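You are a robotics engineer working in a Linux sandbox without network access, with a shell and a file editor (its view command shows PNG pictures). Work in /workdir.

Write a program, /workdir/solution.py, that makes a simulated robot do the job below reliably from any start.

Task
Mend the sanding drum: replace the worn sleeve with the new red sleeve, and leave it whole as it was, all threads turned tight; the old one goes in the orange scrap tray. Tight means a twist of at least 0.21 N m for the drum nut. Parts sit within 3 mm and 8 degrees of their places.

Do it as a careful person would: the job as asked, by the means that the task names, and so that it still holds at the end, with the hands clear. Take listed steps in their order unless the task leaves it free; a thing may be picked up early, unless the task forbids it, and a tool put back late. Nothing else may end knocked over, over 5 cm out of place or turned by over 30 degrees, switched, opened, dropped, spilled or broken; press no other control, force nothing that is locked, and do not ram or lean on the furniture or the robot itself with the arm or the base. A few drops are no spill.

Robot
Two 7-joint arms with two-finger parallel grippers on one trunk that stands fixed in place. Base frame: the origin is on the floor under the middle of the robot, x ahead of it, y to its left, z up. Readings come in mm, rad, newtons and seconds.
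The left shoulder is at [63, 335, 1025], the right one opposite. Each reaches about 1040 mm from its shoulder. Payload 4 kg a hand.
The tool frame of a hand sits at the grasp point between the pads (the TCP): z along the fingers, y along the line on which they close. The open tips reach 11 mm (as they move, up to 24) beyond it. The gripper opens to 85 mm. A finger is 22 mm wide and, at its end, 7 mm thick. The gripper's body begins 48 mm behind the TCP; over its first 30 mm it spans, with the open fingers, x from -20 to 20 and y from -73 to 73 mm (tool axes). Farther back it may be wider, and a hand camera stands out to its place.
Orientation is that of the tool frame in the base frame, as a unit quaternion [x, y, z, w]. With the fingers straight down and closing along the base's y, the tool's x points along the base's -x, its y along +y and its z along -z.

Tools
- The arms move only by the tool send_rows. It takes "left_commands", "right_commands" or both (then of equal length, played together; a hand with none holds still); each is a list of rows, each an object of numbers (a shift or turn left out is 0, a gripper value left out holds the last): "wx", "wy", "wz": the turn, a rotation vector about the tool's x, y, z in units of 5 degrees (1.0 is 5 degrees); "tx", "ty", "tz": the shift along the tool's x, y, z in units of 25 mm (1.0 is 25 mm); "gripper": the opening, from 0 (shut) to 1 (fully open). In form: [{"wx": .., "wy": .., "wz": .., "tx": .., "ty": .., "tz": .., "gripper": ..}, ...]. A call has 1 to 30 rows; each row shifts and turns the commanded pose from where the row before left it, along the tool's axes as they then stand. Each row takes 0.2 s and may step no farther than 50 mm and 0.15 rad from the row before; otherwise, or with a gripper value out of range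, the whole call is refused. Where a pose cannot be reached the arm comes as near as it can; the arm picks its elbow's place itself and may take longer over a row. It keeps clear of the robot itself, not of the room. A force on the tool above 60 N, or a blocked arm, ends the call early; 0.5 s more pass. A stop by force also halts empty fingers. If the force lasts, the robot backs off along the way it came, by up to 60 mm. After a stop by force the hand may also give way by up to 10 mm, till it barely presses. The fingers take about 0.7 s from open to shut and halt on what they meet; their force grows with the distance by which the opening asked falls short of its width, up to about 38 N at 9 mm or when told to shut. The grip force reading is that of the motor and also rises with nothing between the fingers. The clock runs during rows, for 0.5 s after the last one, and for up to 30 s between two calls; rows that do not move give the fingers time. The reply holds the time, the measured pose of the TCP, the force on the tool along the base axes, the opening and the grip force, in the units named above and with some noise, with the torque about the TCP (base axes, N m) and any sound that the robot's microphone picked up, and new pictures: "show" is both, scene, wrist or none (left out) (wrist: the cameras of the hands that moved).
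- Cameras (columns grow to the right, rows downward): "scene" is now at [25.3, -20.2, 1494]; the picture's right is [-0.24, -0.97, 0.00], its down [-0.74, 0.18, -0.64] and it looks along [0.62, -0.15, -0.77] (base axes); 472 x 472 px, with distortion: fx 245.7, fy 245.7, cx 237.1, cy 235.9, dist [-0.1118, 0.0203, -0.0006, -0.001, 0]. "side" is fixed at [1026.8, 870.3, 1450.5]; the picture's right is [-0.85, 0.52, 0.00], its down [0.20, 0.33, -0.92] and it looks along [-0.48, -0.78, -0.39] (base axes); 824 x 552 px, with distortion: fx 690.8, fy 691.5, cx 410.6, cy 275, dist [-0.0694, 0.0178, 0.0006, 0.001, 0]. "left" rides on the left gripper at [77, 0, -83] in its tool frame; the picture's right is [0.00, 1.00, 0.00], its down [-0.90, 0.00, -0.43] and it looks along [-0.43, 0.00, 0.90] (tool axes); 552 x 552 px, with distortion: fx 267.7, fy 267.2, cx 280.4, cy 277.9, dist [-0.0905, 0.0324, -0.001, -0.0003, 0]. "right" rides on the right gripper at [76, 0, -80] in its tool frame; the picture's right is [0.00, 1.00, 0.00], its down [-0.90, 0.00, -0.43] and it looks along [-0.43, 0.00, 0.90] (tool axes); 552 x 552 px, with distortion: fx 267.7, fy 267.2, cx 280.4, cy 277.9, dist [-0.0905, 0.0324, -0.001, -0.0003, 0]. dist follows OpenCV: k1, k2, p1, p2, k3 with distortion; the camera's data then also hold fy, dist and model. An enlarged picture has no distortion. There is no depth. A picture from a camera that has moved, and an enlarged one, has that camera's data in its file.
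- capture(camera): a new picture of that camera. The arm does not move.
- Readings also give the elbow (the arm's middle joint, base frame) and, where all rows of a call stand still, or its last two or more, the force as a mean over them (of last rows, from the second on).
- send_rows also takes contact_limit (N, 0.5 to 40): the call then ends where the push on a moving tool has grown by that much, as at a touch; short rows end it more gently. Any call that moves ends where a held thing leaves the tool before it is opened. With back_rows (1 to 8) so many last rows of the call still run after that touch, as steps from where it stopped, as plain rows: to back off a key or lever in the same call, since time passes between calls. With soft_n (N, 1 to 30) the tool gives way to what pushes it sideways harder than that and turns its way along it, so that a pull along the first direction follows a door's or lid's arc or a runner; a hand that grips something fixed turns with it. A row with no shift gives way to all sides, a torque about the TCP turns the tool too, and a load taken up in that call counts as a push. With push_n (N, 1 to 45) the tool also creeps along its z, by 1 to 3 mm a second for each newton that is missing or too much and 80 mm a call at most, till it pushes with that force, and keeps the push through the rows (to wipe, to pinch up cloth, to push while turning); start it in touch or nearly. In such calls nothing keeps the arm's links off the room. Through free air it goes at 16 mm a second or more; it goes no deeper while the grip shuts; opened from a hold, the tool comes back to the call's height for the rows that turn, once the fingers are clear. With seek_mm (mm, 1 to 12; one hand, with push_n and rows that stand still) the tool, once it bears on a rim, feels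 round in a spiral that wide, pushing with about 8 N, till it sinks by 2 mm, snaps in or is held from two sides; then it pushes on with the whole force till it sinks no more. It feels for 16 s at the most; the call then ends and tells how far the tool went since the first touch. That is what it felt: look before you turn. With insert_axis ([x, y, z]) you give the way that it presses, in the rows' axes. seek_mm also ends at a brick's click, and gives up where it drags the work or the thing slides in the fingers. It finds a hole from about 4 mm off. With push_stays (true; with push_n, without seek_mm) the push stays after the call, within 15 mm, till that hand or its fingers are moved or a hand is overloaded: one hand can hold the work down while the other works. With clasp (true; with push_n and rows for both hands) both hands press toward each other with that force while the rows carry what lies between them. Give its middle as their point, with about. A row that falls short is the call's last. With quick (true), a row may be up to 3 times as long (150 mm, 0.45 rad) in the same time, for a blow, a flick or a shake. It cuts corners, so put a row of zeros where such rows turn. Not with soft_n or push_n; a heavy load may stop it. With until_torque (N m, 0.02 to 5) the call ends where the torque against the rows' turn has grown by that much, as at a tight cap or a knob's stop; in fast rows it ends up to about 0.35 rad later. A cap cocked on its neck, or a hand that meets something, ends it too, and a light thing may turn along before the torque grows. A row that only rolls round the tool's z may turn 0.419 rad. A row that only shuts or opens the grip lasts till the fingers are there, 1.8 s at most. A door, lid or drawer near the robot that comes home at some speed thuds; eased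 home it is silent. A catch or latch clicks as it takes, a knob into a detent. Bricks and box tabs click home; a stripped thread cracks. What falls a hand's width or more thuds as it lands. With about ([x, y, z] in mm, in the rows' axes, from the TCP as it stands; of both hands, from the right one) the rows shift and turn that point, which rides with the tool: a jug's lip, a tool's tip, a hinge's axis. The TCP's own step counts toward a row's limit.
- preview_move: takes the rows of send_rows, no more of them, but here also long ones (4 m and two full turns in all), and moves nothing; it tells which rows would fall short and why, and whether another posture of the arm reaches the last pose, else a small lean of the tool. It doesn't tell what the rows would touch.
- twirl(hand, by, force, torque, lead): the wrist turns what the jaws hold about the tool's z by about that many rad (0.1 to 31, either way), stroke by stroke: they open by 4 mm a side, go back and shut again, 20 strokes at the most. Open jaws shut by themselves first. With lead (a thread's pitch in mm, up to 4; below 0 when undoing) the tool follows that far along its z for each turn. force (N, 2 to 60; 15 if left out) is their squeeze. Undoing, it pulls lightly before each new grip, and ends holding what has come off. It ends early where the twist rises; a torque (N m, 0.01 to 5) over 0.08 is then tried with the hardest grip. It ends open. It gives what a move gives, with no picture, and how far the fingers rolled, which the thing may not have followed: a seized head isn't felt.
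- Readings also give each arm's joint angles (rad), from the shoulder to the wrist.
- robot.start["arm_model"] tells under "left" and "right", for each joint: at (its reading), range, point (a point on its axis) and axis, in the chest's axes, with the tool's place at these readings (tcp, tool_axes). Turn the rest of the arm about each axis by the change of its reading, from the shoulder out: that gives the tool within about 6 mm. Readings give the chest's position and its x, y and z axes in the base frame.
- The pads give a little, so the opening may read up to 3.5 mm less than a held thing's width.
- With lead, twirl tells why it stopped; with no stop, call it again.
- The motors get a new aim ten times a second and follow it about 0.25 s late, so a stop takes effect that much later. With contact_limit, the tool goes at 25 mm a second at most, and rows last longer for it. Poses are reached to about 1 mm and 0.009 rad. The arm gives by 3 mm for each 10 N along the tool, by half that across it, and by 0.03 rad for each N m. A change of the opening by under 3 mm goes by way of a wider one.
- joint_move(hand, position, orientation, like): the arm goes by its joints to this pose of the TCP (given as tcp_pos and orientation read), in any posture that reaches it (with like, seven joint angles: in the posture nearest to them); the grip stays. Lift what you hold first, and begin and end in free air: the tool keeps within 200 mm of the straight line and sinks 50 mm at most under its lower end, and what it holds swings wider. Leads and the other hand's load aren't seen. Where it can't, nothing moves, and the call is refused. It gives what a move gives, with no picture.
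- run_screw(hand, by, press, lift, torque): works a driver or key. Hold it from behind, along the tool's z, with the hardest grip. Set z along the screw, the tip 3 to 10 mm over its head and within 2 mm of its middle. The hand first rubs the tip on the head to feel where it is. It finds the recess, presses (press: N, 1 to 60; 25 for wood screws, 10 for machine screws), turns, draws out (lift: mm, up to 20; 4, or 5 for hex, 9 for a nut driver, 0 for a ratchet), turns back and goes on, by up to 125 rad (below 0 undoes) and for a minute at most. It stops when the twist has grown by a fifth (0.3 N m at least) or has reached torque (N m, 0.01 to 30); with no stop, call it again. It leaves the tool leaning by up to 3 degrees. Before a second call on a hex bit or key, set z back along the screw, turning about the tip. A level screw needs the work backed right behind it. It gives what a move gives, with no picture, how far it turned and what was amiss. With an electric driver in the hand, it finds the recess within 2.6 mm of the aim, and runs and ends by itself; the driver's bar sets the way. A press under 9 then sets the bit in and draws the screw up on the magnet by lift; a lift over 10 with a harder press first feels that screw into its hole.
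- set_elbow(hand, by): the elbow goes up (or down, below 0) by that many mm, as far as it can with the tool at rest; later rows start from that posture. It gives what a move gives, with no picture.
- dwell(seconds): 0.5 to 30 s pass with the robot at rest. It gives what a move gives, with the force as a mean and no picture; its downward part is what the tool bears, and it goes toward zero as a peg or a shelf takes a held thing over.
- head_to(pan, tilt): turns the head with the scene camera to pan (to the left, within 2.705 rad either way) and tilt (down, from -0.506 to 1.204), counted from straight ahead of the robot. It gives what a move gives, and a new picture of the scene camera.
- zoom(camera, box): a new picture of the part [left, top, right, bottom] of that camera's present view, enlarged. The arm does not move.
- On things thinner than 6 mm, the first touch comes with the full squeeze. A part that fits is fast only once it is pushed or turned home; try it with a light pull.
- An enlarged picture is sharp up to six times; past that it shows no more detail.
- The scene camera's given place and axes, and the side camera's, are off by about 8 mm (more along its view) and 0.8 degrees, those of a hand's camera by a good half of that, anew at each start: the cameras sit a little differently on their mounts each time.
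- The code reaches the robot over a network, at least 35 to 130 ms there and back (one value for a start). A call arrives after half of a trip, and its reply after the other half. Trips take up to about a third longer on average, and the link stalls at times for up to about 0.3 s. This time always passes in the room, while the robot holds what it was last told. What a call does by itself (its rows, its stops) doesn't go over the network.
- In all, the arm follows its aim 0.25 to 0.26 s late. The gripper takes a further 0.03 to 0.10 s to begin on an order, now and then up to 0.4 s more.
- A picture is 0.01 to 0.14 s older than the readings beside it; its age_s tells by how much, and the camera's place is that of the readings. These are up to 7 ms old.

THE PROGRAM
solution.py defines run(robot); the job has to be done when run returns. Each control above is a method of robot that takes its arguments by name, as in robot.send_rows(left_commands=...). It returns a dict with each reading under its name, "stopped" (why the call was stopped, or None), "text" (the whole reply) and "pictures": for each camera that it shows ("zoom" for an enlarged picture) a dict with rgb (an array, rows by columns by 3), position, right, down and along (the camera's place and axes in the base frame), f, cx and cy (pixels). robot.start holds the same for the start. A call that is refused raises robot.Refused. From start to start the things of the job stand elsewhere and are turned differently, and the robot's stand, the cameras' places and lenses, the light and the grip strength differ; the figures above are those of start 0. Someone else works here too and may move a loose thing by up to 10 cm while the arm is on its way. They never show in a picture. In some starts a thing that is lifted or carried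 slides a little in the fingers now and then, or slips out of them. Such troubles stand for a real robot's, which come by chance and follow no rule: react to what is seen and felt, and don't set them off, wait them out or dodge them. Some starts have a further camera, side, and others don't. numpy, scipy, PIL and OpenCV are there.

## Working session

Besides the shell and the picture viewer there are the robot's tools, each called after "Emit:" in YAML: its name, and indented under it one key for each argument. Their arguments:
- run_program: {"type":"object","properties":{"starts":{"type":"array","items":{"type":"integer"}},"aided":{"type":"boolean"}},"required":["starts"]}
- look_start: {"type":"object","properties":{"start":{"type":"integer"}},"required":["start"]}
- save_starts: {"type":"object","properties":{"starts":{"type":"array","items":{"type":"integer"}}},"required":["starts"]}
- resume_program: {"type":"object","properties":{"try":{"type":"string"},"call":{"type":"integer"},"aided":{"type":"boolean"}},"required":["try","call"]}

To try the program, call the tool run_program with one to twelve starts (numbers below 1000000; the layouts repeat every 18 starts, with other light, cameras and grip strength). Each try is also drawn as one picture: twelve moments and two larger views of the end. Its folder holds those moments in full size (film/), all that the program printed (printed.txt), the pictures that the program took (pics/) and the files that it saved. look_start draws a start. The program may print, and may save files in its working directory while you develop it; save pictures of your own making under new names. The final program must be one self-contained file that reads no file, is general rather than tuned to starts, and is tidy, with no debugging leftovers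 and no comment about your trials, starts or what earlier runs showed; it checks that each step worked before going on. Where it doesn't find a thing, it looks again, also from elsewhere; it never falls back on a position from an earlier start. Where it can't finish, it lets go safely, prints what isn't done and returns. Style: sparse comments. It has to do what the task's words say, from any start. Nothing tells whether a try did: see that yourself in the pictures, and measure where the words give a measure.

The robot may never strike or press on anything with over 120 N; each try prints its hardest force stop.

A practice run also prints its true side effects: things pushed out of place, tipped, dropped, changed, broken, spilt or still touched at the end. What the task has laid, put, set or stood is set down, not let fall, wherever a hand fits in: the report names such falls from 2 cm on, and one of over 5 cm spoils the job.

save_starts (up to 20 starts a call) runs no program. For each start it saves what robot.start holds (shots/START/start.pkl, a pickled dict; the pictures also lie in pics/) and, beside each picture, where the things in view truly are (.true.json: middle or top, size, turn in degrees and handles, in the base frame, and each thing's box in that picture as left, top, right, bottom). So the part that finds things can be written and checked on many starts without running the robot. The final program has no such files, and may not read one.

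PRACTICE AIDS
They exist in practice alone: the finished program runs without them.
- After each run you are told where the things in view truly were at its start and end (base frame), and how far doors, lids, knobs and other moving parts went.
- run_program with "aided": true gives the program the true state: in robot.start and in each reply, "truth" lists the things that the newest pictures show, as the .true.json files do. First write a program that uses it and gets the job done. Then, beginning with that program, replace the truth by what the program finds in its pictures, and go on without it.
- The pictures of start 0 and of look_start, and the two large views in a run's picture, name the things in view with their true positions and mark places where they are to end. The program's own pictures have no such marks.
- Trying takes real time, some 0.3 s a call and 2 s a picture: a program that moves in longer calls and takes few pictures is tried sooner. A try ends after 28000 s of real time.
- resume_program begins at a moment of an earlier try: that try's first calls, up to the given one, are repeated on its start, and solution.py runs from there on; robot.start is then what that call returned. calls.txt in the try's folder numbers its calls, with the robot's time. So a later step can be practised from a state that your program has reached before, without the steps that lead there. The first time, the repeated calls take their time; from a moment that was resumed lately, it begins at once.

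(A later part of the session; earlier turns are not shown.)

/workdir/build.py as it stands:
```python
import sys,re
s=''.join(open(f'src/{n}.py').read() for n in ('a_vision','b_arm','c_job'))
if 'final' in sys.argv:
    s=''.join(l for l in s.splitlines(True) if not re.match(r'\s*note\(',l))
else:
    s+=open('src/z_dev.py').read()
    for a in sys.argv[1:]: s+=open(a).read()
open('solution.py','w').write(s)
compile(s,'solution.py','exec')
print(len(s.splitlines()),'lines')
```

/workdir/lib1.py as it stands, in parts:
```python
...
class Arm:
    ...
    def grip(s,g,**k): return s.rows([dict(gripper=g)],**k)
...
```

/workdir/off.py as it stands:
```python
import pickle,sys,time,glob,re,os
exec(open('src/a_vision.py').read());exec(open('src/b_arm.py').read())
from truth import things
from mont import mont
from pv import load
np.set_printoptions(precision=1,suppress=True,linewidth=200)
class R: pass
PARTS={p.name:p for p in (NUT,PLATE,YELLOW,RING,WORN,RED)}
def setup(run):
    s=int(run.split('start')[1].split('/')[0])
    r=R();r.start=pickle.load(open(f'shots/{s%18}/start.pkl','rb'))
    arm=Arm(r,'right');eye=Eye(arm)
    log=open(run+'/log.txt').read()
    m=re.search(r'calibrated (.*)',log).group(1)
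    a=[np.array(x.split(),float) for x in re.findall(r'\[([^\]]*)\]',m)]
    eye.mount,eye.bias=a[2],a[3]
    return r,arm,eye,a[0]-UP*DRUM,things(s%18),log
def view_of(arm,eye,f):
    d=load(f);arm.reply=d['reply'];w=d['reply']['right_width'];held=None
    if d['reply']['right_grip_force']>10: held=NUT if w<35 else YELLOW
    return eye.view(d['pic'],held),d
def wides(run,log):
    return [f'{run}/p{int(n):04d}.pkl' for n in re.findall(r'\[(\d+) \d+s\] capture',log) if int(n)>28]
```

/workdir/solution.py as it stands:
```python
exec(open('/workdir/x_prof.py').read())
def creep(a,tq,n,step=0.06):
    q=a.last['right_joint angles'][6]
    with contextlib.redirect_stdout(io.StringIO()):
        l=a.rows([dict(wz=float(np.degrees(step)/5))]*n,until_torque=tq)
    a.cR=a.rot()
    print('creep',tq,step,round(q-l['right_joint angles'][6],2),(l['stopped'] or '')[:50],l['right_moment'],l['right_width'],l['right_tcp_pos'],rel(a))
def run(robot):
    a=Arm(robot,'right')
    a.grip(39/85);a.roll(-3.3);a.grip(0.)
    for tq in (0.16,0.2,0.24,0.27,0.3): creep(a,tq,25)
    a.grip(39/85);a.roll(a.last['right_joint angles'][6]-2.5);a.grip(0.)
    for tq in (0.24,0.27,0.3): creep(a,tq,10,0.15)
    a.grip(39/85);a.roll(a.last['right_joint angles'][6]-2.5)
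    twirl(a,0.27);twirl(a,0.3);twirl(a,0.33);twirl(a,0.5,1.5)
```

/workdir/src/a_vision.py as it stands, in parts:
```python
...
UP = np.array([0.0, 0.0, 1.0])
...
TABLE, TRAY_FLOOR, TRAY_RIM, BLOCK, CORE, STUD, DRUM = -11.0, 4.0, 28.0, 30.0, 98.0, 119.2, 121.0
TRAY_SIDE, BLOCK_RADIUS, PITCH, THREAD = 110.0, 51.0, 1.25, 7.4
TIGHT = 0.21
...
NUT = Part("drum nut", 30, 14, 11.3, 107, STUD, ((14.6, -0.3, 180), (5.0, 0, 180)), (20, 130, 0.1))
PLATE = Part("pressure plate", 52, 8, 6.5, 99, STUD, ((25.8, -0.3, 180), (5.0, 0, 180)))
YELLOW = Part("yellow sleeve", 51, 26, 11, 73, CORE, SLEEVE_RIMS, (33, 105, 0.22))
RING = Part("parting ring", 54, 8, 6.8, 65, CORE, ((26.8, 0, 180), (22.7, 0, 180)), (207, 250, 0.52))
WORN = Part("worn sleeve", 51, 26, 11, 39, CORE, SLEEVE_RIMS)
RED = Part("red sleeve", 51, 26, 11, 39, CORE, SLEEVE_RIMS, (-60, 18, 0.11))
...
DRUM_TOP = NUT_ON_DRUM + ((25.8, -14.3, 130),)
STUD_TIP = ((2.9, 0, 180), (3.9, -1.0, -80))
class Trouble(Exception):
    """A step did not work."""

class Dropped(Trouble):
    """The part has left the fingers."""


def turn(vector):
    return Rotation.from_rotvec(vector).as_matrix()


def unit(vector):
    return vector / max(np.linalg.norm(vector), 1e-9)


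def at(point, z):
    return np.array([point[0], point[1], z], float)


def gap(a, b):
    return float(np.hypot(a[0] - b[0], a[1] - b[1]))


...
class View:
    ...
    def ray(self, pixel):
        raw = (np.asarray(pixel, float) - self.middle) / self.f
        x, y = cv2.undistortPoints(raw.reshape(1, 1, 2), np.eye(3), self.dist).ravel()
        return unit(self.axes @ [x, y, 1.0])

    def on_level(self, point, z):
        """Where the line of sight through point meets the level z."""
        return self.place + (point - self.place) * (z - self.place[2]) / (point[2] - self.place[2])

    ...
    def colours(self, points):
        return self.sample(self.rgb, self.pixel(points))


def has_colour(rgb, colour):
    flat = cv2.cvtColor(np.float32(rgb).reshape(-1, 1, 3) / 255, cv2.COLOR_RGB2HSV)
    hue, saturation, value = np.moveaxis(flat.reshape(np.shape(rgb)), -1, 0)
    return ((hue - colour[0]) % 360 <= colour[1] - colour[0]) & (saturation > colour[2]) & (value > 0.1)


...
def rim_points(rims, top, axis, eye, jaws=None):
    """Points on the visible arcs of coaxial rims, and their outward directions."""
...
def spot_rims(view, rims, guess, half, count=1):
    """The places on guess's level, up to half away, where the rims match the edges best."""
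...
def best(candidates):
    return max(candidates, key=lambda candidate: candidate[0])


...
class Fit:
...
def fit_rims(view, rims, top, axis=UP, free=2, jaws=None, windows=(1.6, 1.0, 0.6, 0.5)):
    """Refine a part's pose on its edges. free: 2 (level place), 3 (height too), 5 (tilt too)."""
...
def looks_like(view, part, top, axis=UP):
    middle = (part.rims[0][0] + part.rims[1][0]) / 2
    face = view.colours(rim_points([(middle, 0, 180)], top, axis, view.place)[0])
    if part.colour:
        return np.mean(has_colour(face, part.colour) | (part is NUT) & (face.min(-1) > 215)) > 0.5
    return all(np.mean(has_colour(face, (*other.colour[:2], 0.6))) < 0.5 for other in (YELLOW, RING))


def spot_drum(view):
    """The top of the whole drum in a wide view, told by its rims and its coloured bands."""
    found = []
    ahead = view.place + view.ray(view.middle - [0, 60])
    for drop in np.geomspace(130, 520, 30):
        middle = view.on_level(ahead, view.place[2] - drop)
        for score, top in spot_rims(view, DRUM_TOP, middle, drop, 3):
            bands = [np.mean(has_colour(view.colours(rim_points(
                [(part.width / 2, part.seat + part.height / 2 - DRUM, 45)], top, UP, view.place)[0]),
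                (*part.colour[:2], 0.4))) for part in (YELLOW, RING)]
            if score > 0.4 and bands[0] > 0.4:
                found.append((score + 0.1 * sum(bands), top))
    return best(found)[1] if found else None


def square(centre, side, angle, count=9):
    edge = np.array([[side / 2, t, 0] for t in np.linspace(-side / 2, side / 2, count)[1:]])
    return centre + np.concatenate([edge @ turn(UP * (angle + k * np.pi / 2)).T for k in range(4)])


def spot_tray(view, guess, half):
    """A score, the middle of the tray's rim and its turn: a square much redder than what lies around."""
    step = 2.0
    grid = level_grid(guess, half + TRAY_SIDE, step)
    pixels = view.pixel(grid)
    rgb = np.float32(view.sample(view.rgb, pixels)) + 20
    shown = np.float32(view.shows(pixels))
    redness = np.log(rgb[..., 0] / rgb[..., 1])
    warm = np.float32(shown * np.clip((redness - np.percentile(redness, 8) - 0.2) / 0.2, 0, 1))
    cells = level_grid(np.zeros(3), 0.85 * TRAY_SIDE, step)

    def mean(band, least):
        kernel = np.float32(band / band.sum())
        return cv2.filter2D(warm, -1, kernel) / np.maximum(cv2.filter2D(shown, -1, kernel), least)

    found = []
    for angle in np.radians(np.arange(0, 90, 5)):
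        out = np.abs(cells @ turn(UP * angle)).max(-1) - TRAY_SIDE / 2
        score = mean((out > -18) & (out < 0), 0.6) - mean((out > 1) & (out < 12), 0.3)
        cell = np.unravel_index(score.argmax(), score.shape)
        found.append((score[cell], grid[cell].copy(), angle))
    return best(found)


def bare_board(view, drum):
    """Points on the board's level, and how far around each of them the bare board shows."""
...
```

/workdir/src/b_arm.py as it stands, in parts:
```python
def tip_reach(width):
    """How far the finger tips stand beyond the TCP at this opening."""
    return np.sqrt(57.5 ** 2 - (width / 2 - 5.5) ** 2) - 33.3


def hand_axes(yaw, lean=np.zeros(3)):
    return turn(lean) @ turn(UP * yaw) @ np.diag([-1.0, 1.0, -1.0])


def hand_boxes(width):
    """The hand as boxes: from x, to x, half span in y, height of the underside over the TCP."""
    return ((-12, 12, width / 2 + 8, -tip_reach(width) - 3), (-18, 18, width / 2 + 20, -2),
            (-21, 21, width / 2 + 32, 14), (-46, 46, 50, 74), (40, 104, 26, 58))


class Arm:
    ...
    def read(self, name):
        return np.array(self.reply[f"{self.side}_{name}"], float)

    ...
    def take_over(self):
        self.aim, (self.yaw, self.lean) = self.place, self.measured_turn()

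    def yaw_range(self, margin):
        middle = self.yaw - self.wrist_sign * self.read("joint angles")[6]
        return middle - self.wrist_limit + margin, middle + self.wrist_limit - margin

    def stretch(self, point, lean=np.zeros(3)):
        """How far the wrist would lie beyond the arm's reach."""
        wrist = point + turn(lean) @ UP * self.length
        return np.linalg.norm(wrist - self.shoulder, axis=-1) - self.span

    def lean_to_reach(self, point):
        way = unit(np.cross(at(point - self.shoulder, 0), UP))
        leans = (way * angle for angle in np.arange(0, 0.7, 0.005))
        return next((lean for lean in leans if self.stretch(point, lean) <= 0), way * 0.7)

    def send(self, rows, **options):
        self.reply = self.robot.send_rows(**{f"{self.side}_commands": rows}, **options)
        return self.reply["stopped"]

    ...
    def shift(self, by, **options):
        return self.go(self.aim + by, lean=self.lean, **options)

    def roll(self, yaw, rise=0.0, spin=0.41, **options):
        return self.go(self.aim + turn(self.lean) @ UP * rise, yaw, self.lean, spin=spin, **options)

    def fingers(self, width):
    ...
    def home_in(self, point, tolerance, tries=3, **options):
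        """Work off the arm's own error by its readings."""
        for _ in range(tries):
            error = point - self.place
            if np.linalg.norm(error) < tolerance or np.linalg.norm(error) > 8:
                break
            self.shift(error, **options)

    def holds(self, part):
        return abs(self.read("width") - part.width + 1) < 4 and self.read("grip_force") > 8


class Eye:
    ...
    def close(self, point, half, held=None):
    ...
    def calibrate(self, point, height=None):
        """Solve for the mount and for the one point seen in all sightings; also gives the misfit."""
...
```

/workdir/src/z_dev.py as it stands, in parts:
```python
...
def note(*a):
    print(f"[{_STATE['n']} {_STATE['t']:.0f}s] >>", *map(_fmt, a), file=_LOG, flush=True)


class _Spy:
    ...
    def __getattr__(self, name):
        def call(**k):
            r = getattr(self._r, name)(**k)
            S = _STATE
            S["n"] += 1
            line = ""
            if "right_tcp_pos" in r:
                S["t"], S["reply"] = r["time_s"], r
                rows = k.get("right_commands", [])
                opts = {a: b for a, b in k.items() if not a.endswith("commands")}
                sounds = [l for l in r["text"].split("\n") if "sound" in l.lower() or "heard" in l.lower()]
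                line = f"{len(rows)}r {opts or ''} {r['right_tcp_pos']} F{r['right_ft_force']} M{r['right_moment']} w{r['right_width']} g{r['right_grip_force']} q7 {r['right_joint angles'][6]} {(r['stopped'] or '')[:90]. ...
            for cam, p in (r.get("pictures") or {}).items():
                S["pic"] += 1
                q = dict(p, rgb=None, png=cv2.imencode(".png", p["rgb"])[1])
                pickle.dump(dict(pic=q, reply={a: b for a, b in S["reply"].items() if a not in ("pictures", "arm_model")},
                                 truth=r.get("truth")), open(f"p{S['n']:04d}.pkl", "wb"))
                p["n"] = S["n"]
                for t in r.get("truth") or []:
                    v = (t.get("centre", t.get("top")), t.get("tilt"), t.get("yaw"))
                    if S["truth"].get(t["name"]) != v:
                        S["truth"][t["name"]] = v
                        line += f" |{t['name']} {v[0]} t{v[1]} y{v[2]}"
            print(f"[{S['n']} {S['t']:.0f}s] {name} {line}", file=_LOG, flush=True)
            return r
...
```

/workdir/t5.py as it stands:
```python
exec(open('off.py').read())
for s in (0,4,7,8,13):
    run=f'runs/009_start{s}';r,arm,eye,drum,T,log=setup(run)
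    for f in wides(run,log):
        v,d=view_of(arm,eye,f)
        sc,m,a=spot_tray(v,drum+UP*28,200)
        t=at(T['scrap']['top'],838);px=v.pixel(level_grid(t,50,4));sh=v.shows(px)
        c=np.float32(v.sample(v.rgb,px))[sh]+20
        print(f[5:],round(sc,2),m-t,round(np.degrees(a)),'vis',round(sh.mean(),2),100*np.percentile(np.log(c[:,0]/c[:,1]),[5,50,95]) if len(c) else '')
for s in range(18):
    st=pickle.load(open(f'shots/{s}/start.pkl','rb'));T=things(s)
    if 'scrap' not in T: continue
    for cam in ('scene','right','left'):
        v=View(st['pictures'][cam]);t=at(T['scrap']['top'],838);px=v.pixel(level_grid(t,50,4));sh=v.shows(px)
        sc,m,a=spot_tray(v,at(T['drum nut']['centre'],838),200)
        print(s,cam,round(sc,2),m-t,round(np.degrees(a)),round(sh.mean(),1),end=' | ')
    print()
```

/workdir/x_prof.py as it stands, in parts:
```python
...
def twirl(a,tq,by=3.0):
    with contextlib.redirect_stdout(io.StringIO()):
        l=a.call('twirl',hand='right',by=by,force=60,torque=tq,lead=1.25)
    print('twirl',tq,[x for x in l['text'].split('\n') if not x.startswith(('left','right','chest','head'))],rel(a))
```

View /workdir/v/a.png

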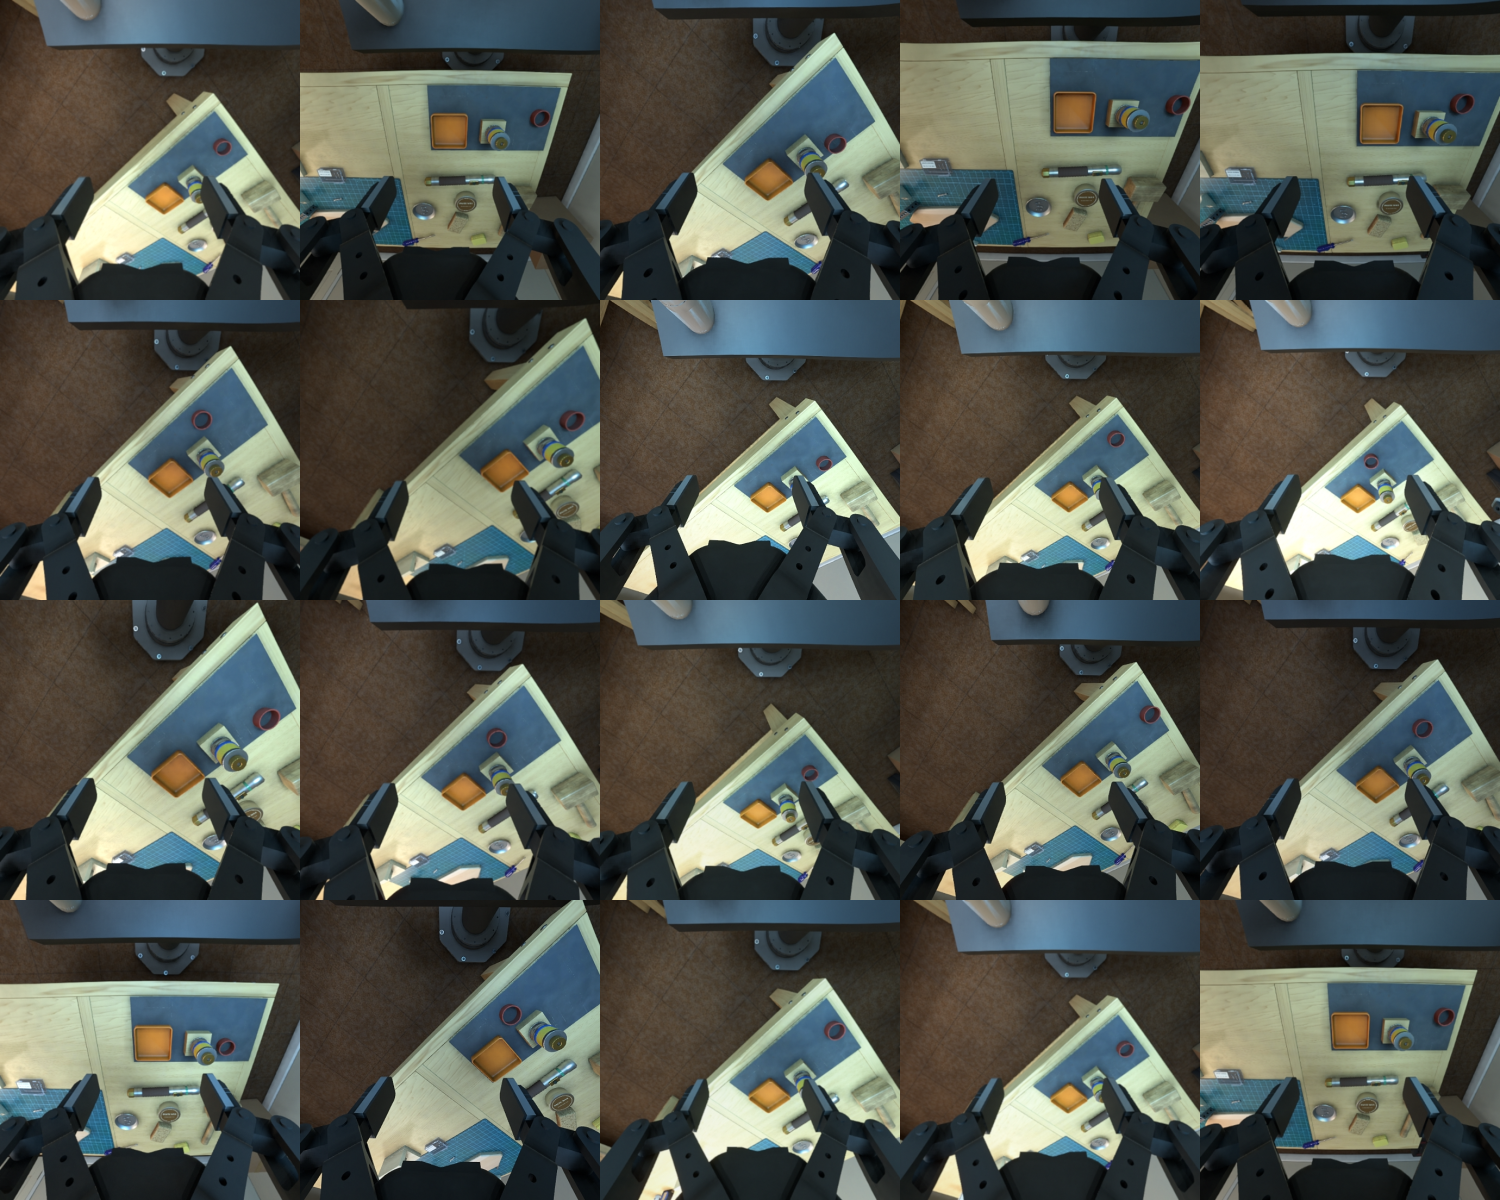

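```bash
cd /workdir && cp src/c_job.py v/c_job_old.py && python - <<'EOF'
s=open('src/a_vision.py').read()
s=s.replace('''    redness = np.log(rgb[..., 0] / rgb[..., 1])
    warm = np.float32(shown * np.clip((redness - np.percentile(redness, 8) - 0.2) / 0.2, 0, 1))
''','''    warm = shown * np.clip(np.log(rgb[..., 0] / rgb[..., 1]) * 5, 0, 1)
''')
s=s.replace('''

class Dropped(Trouble):
    """The part has left the fingers."""
''','')
open('src/a_vision.py','w').write(s)
EOF
python t5.py | awk '{printf "%s; ", $2} NR==44{exit}'; echo; python t5.py | tail -18 | sed 's/\[[^]]*\]//g' | awk '{printf "%s; ", $9}'
cat > src/c_job.py <<'EOF'


CRUISE = DRUM + 50  # of the TCP, so that the hand and its load pass over the drum
CLEAR = BLOCK + 8  # of the finger tips or a part's foot, over everything but the drum
GOOD = 0.7  # share of a part's rims that must lie on edges in the picture
WHOLE = [RED, RING, YELLOW, PLATE, NUT]


class Job:
    def __init__(self, robot):
        self.robot, self.arm = robot, Arm(robot, "right")
        self.eye = Eye(self.arm)
        self.stack, self.loose, self.yaws = [WORN] + WHOLE[1:], {}, {}
        self.drum = self.tray = self.held = self.lost = self.grip = self.grip_bias = None
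        self.work_yaw, self.nut_rise, self.tight = 0.0, 0.0, False

    # Moving

    def level(self, height):
        return self.drum[2] + height

    def check_grip(self):
        if self.held and not self.arm.holds(self.held):
            self.lost, self.held = self.held, None
            raise Trouble(f"the {self.lost.name} left the fingers")

    def move(self, point, yaw=None, **options):
        stopped = self.arm.go(point, yaw, **{"step": 20 if self.held else 35, **options})
        self.check_grip()
        if stopped:
            raise Trouble(f"a move ended early: {stopped}")

    def feel(self, point, step, limit=3):
        """Move toward point and tell whether something was met."""
        stopped = self.arm.go(point, lean=self.arm.lean, step=step, contact_limit=limit)
        self.check_grip()
        return stopped is not None

    def rise(self):
        if self.arm.aim[2] < self.level(CRUISE) - 1:
            self.move(at(self.arm.aim, self.level(CRUISE)))

    def travel(self, point, yaw=None, height=CRUISE, **options):
        self.rise()
        self.move(at(point, self.level(height)), yaw, rest=1, **options)

    def yaws_near(self, yaw, point):
        """The yaws that the wrist allows over point, the nearest to yaw first."""
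        swing = np.diff([np.arctan2(*(p - self.arm.shoulder)[1::-1]) for p in (self.arm.aim, point)])[0]
        low, high = self.arm.yaw_range(0.3)
        yaws = yaw + np.radians(np.arange(-360, 361, 15))
        yaws = yaws[(yaws > low + max(swing, 0)) & (yaws < high + min(swing, 0))]
        return yaws[np.argsort(np.abs(yaws - yaw), kind="stable")]

    def obstacles(self, but):
        """What stands on the board, as upright cylinders: x, y, radius, top."""
        x, y, _ = self.drum
        top = max([CORE] + [part.seat + part.height for part in self.stack])
        found = [(x, y, BLOCK_RADIUS, self.level(BLOCK)), (x, y, 28, self.level(top)),
                 (x, y, 5, self.level(DRUM))]
        found += [(*top[:2], part.width / 2, top[2]) for part, top in self.loose.items() if part is not but]
        if self.tray is not None:
            found += [(*p[:2], 3, p[2]) for p in square(self.tray[0], TRAY_SIDE - 4, self.tray[1])]
        return np.array(found)

    def room(self, part, tops, yaw):
        """The least gap between the open hand and what stands around, for the part at each of tops."""
        things = self.obstacles(part)
        height = tops[0][2] - part.depth + tip_reach(part.width)
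        x, y = np.moveaxis((things[:, :2] - np.array(tops)[:, None, :2]) @ hand_axes(yaw)[:2, :2], -1, 0)
        least = np.full(len(tops), 99.0)
        for x0, x1, half, underside in hand_boxes(part.width + 14):
            apart = np.hypot(np.maximum(np.maximum(x0 - x, x - x1), 0), np.maximum(np.abs(y) - half, 0))
            least = np.minimum(least, (apart - things[:, 2])[:, things[:, 3] > height + underside - 3]
                               .min(1, initial=99))
        return least

    def clear_yaw(self, part, top):
        liked = self.yaws.get(part, self.work_yaw)
        return best((min(self.room(part, [top], yaw)[0], 14) - abs(yaw - liked), yaw)
                    for yaw in self.yaws_near(liked, top))[1]

    # Looking

    def sight(self, rims, guess, half):
        view = self.eye.close(guess, half + 1.25 * max(rim[0] for rim in rims), self.held)
        return view, fit_rims(view, rims, spot_rims(view, rims, guess, half)[0][1])

    def range_drum(self, guess, half, spread):
        """The drum's top in a close view, its range taken from its size."""
        view = self.eye.close(guess, half + 34)
        tops = (view.place + (guess - view.place) * k for k in np.arange(1 - spread, 1 + spread, 0.025))
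        top = best(spot_rims(view, DRUM_TOP, top, half)[0] for top in tops)[1]
        return view, fit_rims(view, DRUM_TOP, top, free=3)

    def find_drum(self):
        height = self.arm.aim[2]
        for place in ((500, -50), (500, -330), (420, 120), (330, -50), (650, -200), (600, 50)):
            self.move(at(place, height), rest=1)
            top = spot_drum(self.eye.wide())
            if top is not None:
                _, fit = self.range_drum(top, 20, 0.22)
                if fit.match > GOOD:
                    return fit.top
        raise Trouble("the drum was not found")

    def measure_drum(self):
        """Calibrate the camera by views of the drum from all sides, and feel its height."""
        arm, eye = self.arm, self.eye
        top, eye.sightings = self.find_drum(), []
        self.move(top + UP * 110)
        poses = [(0, 100), (38, 55), (0, 45)]
        for yaw in np.linspace(min(arm.yaw, arm.yaw_range(0.4)[1]), arm.yaw_range(0.6)[0], 3):
            arm.roll(yaw)
            for aside, height in poses:
                self.move(top + UP * height - hand_axes(yaw)[:, 0] * aside, rest=1)
                view, fit = self.range_drum(top, 16, 0.1)
                if fit.match > GOOD:
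                    top = fit.top
                    eye.note(view, top)
            poses.reverse()
        felt = False
        if len(eye.sightings) >= 6:
            top, misfit = eye.calibrate(top)
            self.move(top + UP * (tip_reach(0) + 32), width=0, rest=3)
            felt = self.feel(top + UP * (tip_reach(0) - 30), 1.5)
        if felt:
            top, misfit = eye.calibrate(top, arm.place[2] - tip_reach(0) + 0.4)
            note("calibrated", top, misfit, eye.mount, eye.bias)
        self.move(at(arm.aim, top[2] + 60))
        arm.fingers(85)
        if not felt or np.median(misfit) > 1:
            self.move(arm.aim + UP * 120, self.yaws_near(0.0, top)[0])
            raise Trouble("the drum could not be measured")
        self.drum = top - UP * DRUM
        self.work_yaw = self.yaws_near(0.0, self.drum)[0]

    def arbor_rims(self):
        if not self.stack:
            return STUD_TIP + ((27, RED.seat - STUD, 90),)
        part = self.stack[-1]
        top = part.seat + part.height
        if part is NUT:
            return (*((r, z + top + self.nut_rise - STUD, arc) for r, z, arc in NUT.rims),
                    (PLATE.rims[0][0], NUT.seat - STUD, 130))
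        return STUD_TIP + tuple((r, top - STUD, 180 if top > CORE else 90) for r, _, _ in part.rims[:2])

    def find_arbor(self, aside, yaw=None):
        """Stand beside the arbor, aside mm behind it in the tool's x, and measure its axis."""
        rims = self.arbor_rims()
        yaw = self.yaws_near(self.work_yaw, self.drum)[0] if yaw is None else yaw
        tip = self.drum + UP * STUD
        for attempt in range(4):
            self.travel(tip - hand_axes(yaw)[:, 0] * aside, yaw)
            view, fit = self.sight(rims, tip, 10)
            note("arbor rough", fit.top, fit.match)
            if NUT not in self.stack and fit.match > 0.55:
                fit = fit_rims(view, STUD_TIP, spot_rims(view, STUD_TIP, fit.top, 2.5)[0][1],
                               windows=(0.8, 0.5, 0.4))
            note("arbor", fit.top, fit.match)
            if fit.match > 0.6:
                self.drum = fit.top - UP * STUD
                return
            yaw = self.yaws_near(self.work_yaw - 0.8 * (attempt + 1), tip)[0]
            self.travel(tip, yaw, CRUISE + 60)
            score, seen = spot_rims(self.eye.wide(self.held), rims, tip, 130)[0]
            tip = seen if score > 0.5 else self.drum + UP * STUD
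        raise Trouble("the arbor was not found")

    def outlooks(self, point):
        """Wide views of the place around point, one after another from new stands."""
        for swing, aside in ((0, 0), (-2.1, 0), (-4.2, 0), (0, 130), (-3.1, 130), (-1.6, 130), (-4.7, 130)):
            yaw = self.yaws_near(swing, point)[0]
            stand = at(point + hand_axes(yaw)[:, 0] * aside, self.level(CRUISE + 80))
            while self.arm.stretch(stand) > 0:
                stand += 5 * unit(self.arm.shoulder - stand)
            self.rise()
            self.arm.go(stand, yaw, rest=1)
            self.check_grip()
            yield self.eye.wide(self.held)

    def in_tray(self, point):
        middle, angle = self.tray
        return np.abs((point - middle) @ turn(UP * angle))[:2].max() < TRAY_SIDE / 2

    def sight_part(self, part, guess, half=12):
        """The part's top, if it lies near guess."""
        view, fit = self.sight(part.rims, guess, half)
        size = fit_rims(view, part.rims, fit.top, free=3, windows=(1.0, 0.6))
        ok = fit.match > GOOD and abs(size.top[2] - guess[2]) < 5.5 and looks_like(view, part, fit.top)
        note("sight", part.name, fit.top, fit.match, size.top[2] - guess[2], ok)
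        return fit.top if ok else None

    def search(self, part):
        """Find the part lying on the board, on the table or in the tray."""
        self.loose.pop(part, None)
        around = self.drum - [40, 0, 0]
        for view in self.outlooks(around):
            found = []
            for floor in (0, TABLE, TRAY_FLOOR):
                middle = at(around, self.level(floor + part.height))
                found += [(score, top) for score, top in spot_rims(view, part.rims, middle, 280, 30)
                          if score > 0.4 and looks_like(view, part, top) and gap(top, self.drum) > 40
                          and self.in_tray(top) == (floor == TRAY_FLOOR)
                          and all(gap(top, place) > 15 for place in self.loose.values())]
            for _, top in sorted(found, key=lambda candidate: -candidate[0])[:4]:
                top = self.sight_part(part, top)
                if top is not None:
                    self.loose[part] = top
                    return
        raise Trouble(f"the {part.name} was not found")

    def find_lost(self):
        """Look for the part that has got away: on the arbor first, then all around."""
        part = self.lost
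        yaw = self.yaws_near(self.work_yaw, self.drum)[0]
        self.travel(self.drum - hand_axes(yaw)[:, 0] * 20, yaw, width=85)
        self.arm.send([{}] * 6)
        seat = self.drum + UP * (part.seat + part.height)
        perch = at(seat, self.level(DRUM + THREAD if part is NUT else CORE + part.height))
        if part is not NUT and self.sight_part(part, seat, 2) is not None:
            self.stack.append(part)
        elif part is not PLATE and (top := self.sight_part(part, perch, 20)) is not None:
            self.loose[part] = top
        else:
            self.search(part)
        note("found", part.name, self.loose.get(part))
        self.lost = None

    def see_tray(self, view):
        around = self.drum if self.tray is None else self.tray[0]
        score, *tray = spot_tray(view, at(around, self.level(TRAY_RIM)), 200)
        note("tray", score, tray)
        if score > 0.65:
            self.tray = tray
        return score > 0.65

    def find_tray(self):
        if not any(map(self.see_tray, self.outlooks(self.drum if self.tray is None else self.tray[0]))):
            raise Trouble("the scrap tray was not found")

    def held_pose(self):
        """The held part's top and axis in the tool's frame, and the line of sight to it."""
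        part, arm = self.held, self.arm
        view = self.eye.close(arm.place + arm.axes @ self.grip.top, part.width / 2 + 16)
        view.hidden[:] = 0
        place, axes = view.hand_place, view.hand_axes
        last = place + axes @ self.grip.top
        guesses = [last] + [spot_rims(view, part.rims, last - UP * slide, 9)[0][1] for slide in (0, 4, 8)]
        fits = [fit_rims(view, part.rims, top, axes @ self.grip.axis, 5, axes[:, 1]) for top in guesses]
        fit = best((fit.match + 0.03 * (fit is fits[0]), fit) for fit in fits)[1]
        return Fit(axes.T @ (fit.top - place), axes.T @ fit.axis, fit.match), axes.T @ unit(last - view.place)

    def regauge(self):
        """Follow a part that has slid in the fingers. Its range is seen less well than its bearing."""
        seen, sight = self.held_pose()
        top, axis = seen.top + self.grip_bias[0], unit(seen.axis + self.grip_bias[1])
        slide, tilt = top - self.grip.top, np.linalg.norm(axis - self.grip.axis)
        note("in hand", slide, np.linalg.norm(np.cross(slide, sight)), np.degrees(axis - self.grip.axis), seen.match)
        if seen.match > 0.6 and (np.linalg.norm(np.cross(slide, sight)) > 0.7 or abs(slide @ sight) > 4
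                                 or tilt > 0.045):
            note("slid")
            self.grip = Fit(top, axis if tilt > 0.045 else self.grip.axis, seen.match)

    def free_spot(self, view, part):
        """A bare place on the board that spares room for more parts, with the hand's yaw there."""
        grid, bare = bare_board(view, self.drum)
        usable = (bare > part.width / 2 + 6) & (self.arm.stretch(grid + UP * 50) < -5)
        cells = 3 * np.argwhere(usable[::3, ::3])
        if not len(cells):
            return None
        spots = grid[tuple(cells.T)]
        yaws = self.yaws_near(self.work_yaw, self.drum)[:19]
        rooms = np.array([self.room(part, spots + UP * part.height, yaw) for yaw in yaws])
        merit = np.minimum(rooms, 14) - 3 * np.abs(yaws - self.work_yaw)[:, None]
        for row, yaw in zip(merit, yaws):
            jaw = np.round(hand_axes(yaw)[:2, 1] * (part.width / 2 + 12) / 2).astype(int)
            row += 0.5 * np.min([bare[tuple(np.clip(cells + k * jaw, 0, len(bare) - 1).T)].clip(0, 14)
                                 for k in (-1, 1)], 0)
        merit += 0.5 * np.minimum(bare[tuple(cells.T)], part.width / 2 + 14)
        wide = spots[(rooms.max(0) > 4) & (bare[tuple(cells.T)] > RING.width / 2 + 6)]
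        if len(wide):
            merit += 40 * np.mean(np.linalg.norm(spots[:, None] - wide, axis=-1) > part.width / 2 + 50, axis=1)
        if RED in self.loose and part is not RED:
            merit -= 0.4 * np.maximum(90 - np.linalg.norm((spots - self.loose[RED])[:, :2], axis=1), 0)
        merit[rooms < 3] = -np.inf
        which, where = np.unravel_index(merit.argmax(), merit.shape)
        note("spot", part.name, merit.max(), spots[where], yaws[which], rooms[which, where])
        return (spots[where], yaws[which]) if np.isfinite(merit.max()) else None

    def find_spot(self, part):
        for view in self.outlooks(self.drum - [20, 0, 0]):
            free = self.free_spot(view, part)
            if free is not None:
                return free
        raise Trouble(f"no place was found for the {part.name}")

    # Handling

    def grip_place(self, part, top):
        return top + turn(self.arm.lean) @ UP * (tip_reach(part.width) - part.depth)

    def close_on(self, part, top):
        """Go down around the part with open fingers and shut them."""
        arm = self.arm
        goal = self.grip_place(part, top)
        above = goal + UP * (part.depth + 4)
        arm.shift((above - arm.place) * [1, 1, 0] + UP * (above[2] - arm.aim[2]))
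        if self.feel(arm.aim + goal - arm.place, 4, 5):
            raise Trouble(f"the fingers met something beside the {part.name}")
        arm.home_in(goal, 1.0, 1, contact_limit=5)
        arm.fingers(0)
        note("grip", part.name, arm.place - goal, arm.read("width"), arm.read("ft_force"))
        if not arm.holds(part):
            arm.fingers(part.width + 14)
            raise Trouble(f"the {part.name} was not gripped")

    def take_hold(self, part, top):
        arm = self.arm
        self.held = part
        self.loose.pop(part, None)
        if part in self.stack:
            self.stack.remove(part)
        self.grip = Fit(arm.axes.T @ (top - arm.place) * [1, 0, 1], arm.axes.T @ UP, 1.0)
        self.grip_bias = np.zeros((2, 3))
        seen, _ = self.held_pose()
        note("reference", seen.top - self.grip.top, np.degrees(seen.axis), seen.match)
        if seen.match > GOOD and np.linalg.norm(seen.top - self.grip.top) < 4:
            self.grip_bias = self.grip.top - seen.top, self.grip.axis - seen.axis

    def let_go(self):
        part, self.held = self.held, None
        self.arm.fingers(part.width + 14)

    def pick(self, part):
        top = self.loose[part]
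        self.travel(top, self.clear_yaw(part, top), max(CRUISE, top[2] - self.level(0) + 50),
                    width=part.width + 14)
        top = self.sight_part(part, top)
        if top is not None:
            self.move(at(top, max(self.level(CLEAR), top[2] + 12) + tip_reach(part.width)), rest=1)
            top = self.sight_part(part, top, 5)
        if top is None:
            self.lost = part
            del self.loose[part]
            raise Trouble(f"the {part.name} is not where it was")
        self.loose[part] = top
        self.close_on(part, top)
        self.take_hold(part, top)
        self.move(self.arm.aim + UP * 12, step=6)

    def pull_off(self, part):
        """Draw the topmost part off the arbor."""
        self.find_arbor(0)
        top = self.drum + UP * (part.seat + part.height)
        self.move(top + UP * (tip_reach(part.width) + 12), width=part.width + 14, rest=2)
        self.close_on(part, top)
        self.take_hold(part, top)
        if not self.lift_off():
            raise Trouble(f"the {part.name} sticks on the arbor")

    def lift_off(self):
        """Lift the held part clear of its bore; if it sticks, leave it on the arbor."""
        part, start = self.held, self.arm.aim
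        if not self.feel(start + UP * (part.entry + 3 - part.seat), 4, 6):
            return True
        self.feel(start, 4, 6)
        self.let_go()
        self.stack.append(part)
        return False

    def fetch(self, part):
        if part in self.loose:
            self.pick(part)
        elif part in self.stack:
            self.unscrew() if part is NUT else self.pull_off(part)

    def set_down(self, spot, yaw):
        """Stand the held part on spot."""
        part, arm = self.held, self.arm
        self.travel(spot, yaw)
        self.regauge()
        top = spot + UP * part.height
        lean = arm.lean_to_reach(top + UP * 10)
        tilt = np.cross(hand_axes(yaw) @ self.grip.axis, UP)
        if np.linalg.norm(tilt) > 0.04 and arm.stretch(top + UP * 10, tilt) < 0:
            lean = tilt * min(1, 0.25 / np.linalg.norm(tilt))
        goal = top - hand_axes(yaw, lean) @ self.grip.top
        self.move(goal + UP * CLEAR, lean=lean)
        if self.feel(goal + UP * 7, 5, 4) or not self.feel(goal - UP * 5, 1):
            raise Trouble(f"the place for the {part.name} is not free")
        note("set down", part.name, arm.place - goal)
        self.let_go()
        self.loose[part], self.yaws[part] = top, yaw
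        self.move(arm.aim + UP * (CLEAR + 6), lean=lean, rest=1)
        top = self.sight_part(part, top)
        if top is None:
            self.lost = part
            del self.loose[part]
            raise Trouble(f"the {part.name} does not stand where it was set down")
        self.loose[part] = top

    def slide_on(self):
        """Lower the held part onto the arbor till it sits; the fingers stay shut."""
        part, arm, level = self.held, self.arm, np.zeros(3)
        self.find_arbor(38)
        self.regauge()
        if np.hypot(*self.grip.axis[:2]) < 0.06:
            foot = hand_axes(arm.yaw) @ self.grip.top - UP * part.height
            seat = self.level(part.seat + THREAD * (part is NUT)) - foot[2]
            # The jaws centre the part, so its place is in doubt only along the tool's x.
            for aside in (0, 1.5, -1.5, 3, -3):
                mouth = self.drum + UP * part.entry - foot + hand_axes(arm.yaw)[:, 0] * aside
                self.move(at(mouth if aside == 0 else arm.aim, max(arm.aim[2], mouth[2] + 8)), lean=level)
                self.move(mouth + UP * 10, lean=level, step=10, rest=1)
                self.move(arm.aim + mouth + UP * 3 - arm.place, lean=level, step=5, rest=1)
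                note("over", aside, arm.place - mouth)
                if self.sink(mouth, seat):
                    return
        self.park(part)
        raise Trouble(f"the {part.name} does not go onto the arbor as it is held")

    def sink(self, mouth, seat):
        arm = self.arm
        error = (mouth - arm.place) * [1, 1, 0]
        for limit in (3, 4, 6):
            for z, step in ((mouth[2] - 3, 1.2), (seat + 4, 4), (seat - 3, 1)):
                if arm.aim[2] > z + 0.5:
                    met, error = self.feel(at(arm.aim + error, z), step, limit), 0
                    if met:
                        break
            note("seated", self.held.name, arm.place - at(mouth, seat), arm.read("ft_force"))
            if arm.place[2] < seat + 2.2:
                return True
        return False

    # The nut

    def nut_top(self):
        return self.drum + UP * (DRUM + self.nut_rise)

    def nut_is_caught(self):
        """Tell by a light pull whether the thread holds the nut."""
        arm = self.arm
        before = arm.place[2]
        arm.shift(UP * 2, rest=3)
        note("pull", arm.place[2] - before, arm.read("ft_force")[2])
        caught = arm.place[2] - before < 0.6 or arm.read("ft_force")[2] < -3.5
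        arm.shift(-UP * 2)
        return caught

    def regrip_nut(self, yaw):
        arm = self.arm
        arm.fingers(NUT.width + 9)
        arm.roll(yaw)
        arm.home_in(self.grip_place(NUT, self.nut_top()), 1.0, 1)
        arm.fingers(0)
        note("regrip", arm.place - self.grip_place(NUT, self.nut_top()), arm.read("ft_force"))
        if not arm.holds(NUT):
            arm.fingers(NUT.width + 14)
            self.lost = self.stack.pop()
            raise Trouble("the nut is no longer on the arbor")

    def stroke(self, yaw, torque, pivot=np.zeros(3)):
        """Turn the gripped nut to yaw along its thread; tells whether the twist stopped it."""
        arm, before = self.arm, self.arm.yaw
        stopped = arm.roll(yaw, PITCH * (yaw - before) / (2 * np.pi), pivot=pivot, until_torque=torque)
        self.nut_rise = float(np.clip(self.nut_rise + PITCH * (arm.yaw - before) / (2 * np.pi), 0, THREAD))
        note("stroke", (stopped or "")[:60], self.nut_rise, arm.read("ft_force"), arm.read("moment"))
        return stopped is not None

    def unscrew(self):
        arm = self.arm
        self.tight = False
        self.find_arbor(0, arm.yaw)
        low, high = arm.yaw_range(0.2)
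        arm.roll(low)
        self.move(self.nut_top() + UP * (tip_reach(NUT.width) + 12), width=NUT.width + 14, rest=2)
        self.close_on(NUT, self.nut_top())
        for _ in range(14):
            self.stroke(high, 0.4)
            if self.nut_rise > THREAD - 2 and not self.nut_is_caught():
                self.take_hold(NUT, self.nut_top())
                if self.lift_off():
                    return
            self.regrip_nut(low)
        arm.fingers(NUT.width + 14)
        raise Trouble("the nut does not come off")

    def screw_on(self):
        """Turn the nut, which the fingers have set on the stud, down to the plate."""
        arm = self.arm
        low, high = arm.yaw_range(0.2)
        pivot, self.nut_rise = self.grip.top * [1, 1, 0], THREAD
        arm.shift(-UP * 0.5)
        arm.roll(high, pivot=pivot, until_torque=0.2)
        self.check_grip()
        self.held = None
        self.stack.append(NUT)
        for _ in range(14):
            if self.stroke(low, 0.14, pivot) and self.nut_rise < 0.6 * PITCH:
                self.nut_rise = 0.0
                return
            if self.nut_rise > THREAD - 1.5 * PITCH and not self.nut_is_caught():
                self.nut_rise = THREAD
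            self.regrip_nut(high)
            pivot = np.zeros(3)
        arm.fingers(NUT.width + 14)
        raise Trouble("the nut does not run down to the plate")

    def tighten(self):
        """Turn as hard as the fingers can, then see that the nut bears more than the twist asked."""
        arm = self.arm
        for torque in TIGHT * np.array([1.7, 1.45, 1.3, 1.15]):
            arm.fingers(NUT.width + 9)
            arm.roll(max(arm.yaw, np.mean(arm.yaw_range(0))))
            arm.home_in(self.grip_place(NUT, self.nut_top()), 1.0, 1)
            arm.reply = self.robot.twirl(hand=arm.side, by=4.0, force=60, torque=float(torque), lead=PITCH)
            arm.take_over()
            note("twirl", torque, arm.reply["stopped"], arm.reply.get("fingers rolled"))
            if torque < 1.5 * TIGHT and "torque asked" in (arm.reply["stopped"] or ""):
                self.tight = True
                return
        raise Trouble("the nut does not get tight")

    # The steps

    def clear_other_hand(self):
        other = Arm(self.robot, "left")
        out = other.aim - other.shoulder
        swing = max(0.35 - np.arctan2(out[1], out[0]), 0)
        other.go(other.shoulder + turn(UP * swing) @ out, other.yaw + swing)
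        self.arm.reply = other.reply

    def survey(self):
        self.find_tray()
        self.search(RED)

    def park(self, part):
        spot, yaw = self.find_spot(part)
        self.fetch(part)
        self.set_down(spot, yaw)

    def scrap(self):
        self.fetch(WORN)
        self.travel(self.tray[0] - hand_axes(self.arm.yaw)[:, 0] * 30)
        if not self.see_tray(self.eye.wide(WORN)):
            self.find_tray()
        spot = at(self.tray[0], self.level(TRAY_FLOOR))
        self.set_down(spot, self.clear_yaw(WORN, spot + UP * WORN.height))

    def put_on(self, part):
        if part not in self.stack:
            self.fetch(part)
            self.slide_on()
            self.let_go()
            self.stack.append(part)

    def fasten(self):
        self.fetch(NUT)
        self.slide_on()
        self.screw_on()
        self.tighten()

    def inspect(self):
        self.find_arbor(38)
        view, fit = self.range_drum(self.drum + UP * DRUM, 6, 0.1)
        bands = [band_shows(view, part, self.drum) for part in (RED, RING, YELLOW)]
        note("inspect", fit.top - self.drum, fit.match, bands)
        if fit.match < GOOD or abs(fit.top[2] - self.level(DRUM)) > 4 or min(bands) < 0.3:
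            raise Trouble("the drum does not look whole")

    def check_scrap(self):
        self.find_tray()
        if WORN in self.loose and self.sight_part(WORN, self.loose[WORN]) is None:
            self.search(WORN)
        if not self.scrapped():
            self.scrap()

    def scrapped(self):
        return WORN in self.loose and self.in_tray(self.loose[WORN])

    def persist(self, step, *parts, tries=6):
        for left in reversed(range(tries)):
            try:
                if self.lost:
                    self.find_lost()
                return step(*parts)
            except Trouble as trouble:
                note("TROUBLE", trouble)
                if not left:
                    raise
                print(f"Trying again: {trouble}.")

    def mend(self):
        self.clear_other_hand()
        self.persist(self.measure_drum, tries=3)
        self.persist(self.survey, tries=2)
        for part in WHOLE[:0:-1]:
            self.persist(self.park, part)
        self.persist(self.scrap)
        for part in WHOLE[:-1]:
            self.persist(self.put_on, part)
        self.persist(self.fasten, tries=4)
        self.persist(self.inspect, tries=2)
        self.persist(self.check_scrap, tries=3)

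    def withdraw(self):
        """Stand down whatever is still held, and take the hand away."""
        if self.held:
            try:
                self.park(self.held)
            except Trouble:
                if self.held:
                    self.feel(at(self.arm.aim, self.level(TABLE)), 4, 4)
                    self.let_go()
        if self.drum is not None:
            self.travel(self.arm.aim, height=CRUISE + 80)

    def undone(self):
        return [text for text, done in (
            ("the worn sleeve is not in the tray", self.scrapped()),
            ("the drum is not put together with the red sleeve", self.stack == WHOLE),
            ("the nut is not tightened", self.tight)) if not done]


def run(robot):
    job = Job(robot)
    for step in (job.mend, job.withdraw):
        try:
            step()
        except (Trouble, robot.Refused) as trouble:
            print(f"Stopped: {trouble}.")
    undone = job.undone()
    print(f"Not done: {'; '.join(undone)}." if undone else "The red sleeve is on, the nut is tight and the worn sleeve is in the tray.")
EOF
python - <<'EOF'
s=open('/workdir/src/a_vision.py').read()
old=s[s.index('def spot_drum'):s.index('def square')]
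new='''def band_shows(view, part, drum):
    """The share of the part's colour on the near side of its place on the drum."""
    band = rim_points([(part.width / 2, part.seat + part.height / 2, 45)], drum, UP, view.place)[0]
    return np.mean(has_colour(view.colours(band), part.colour))


def spot_drum(view):
    """The top of the whole drum in a wide view, told by its rims and its coloured bands."""
    found = []
    ahead = view.place + view.ray(view.middle - [0, 60])
    for drop in np.geomspace(130, 520, 30):
        middle = view.on_level(ahead, view.place[2] - drop)
        for score, top in spot_rims(view, DRUM_TOP, middle, drop, 3):
            bands = [band_shows(view, part, top - UP * DRUM, 0.4) for part in (YELLOW, RING)]
            if score > 0.4 and bands[0] > 0.4:
                found.append((score + 0.1 * sum(bands), top))
    return best(found)[1] if found else None


'''.replace('def band_shows(view, part, drum)','def band_shows(view, part, drum, saturation)').replace('has_colour(view.colours(band), part.colour)','has_colour(view.colours(band), (*part.colour[:2], saturation))')
open('/workdir/src/a_vision.py','w').write(s.replace(old,new))
s=open('/workdir/src/c_job.py').read()
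open('/workdir/src/c_job.py','w').write(s.replace('band_shows(view, part, self.drum)','band_shows(view, part, self.drum, 0.15)'))
EOF
python build.py
```

```text
0.86; 0.82; 0.6; 0.48; 0.5; 0.46; 0.96; 0.93; 0.96; 0.85; 0.88; 0.75; 0.59; 0.59; 0.58; 0.88; 0.97; 0.49; 0.97; 0.55; 0.9; 0.93; 0.97; 0.96; 0.96; 0.97; 0.96; 0.98; 0.95; 0.91; 0.34; 0.31; 0.25; 0.18; 0.86; 0.88; 0.71; 0.93; 0.96; 0.96; 0.96; 0.96; 0.97; 0.97; 
0.83; 0.62; 0.79; 0.69; 0.58; 0.8; 0.79; 0.97; 0.87; 0.78; 0.67; 0.94; 0.76; 0.97; 0.95; 0.84; 0.73; 0.64; 1247 lines
```

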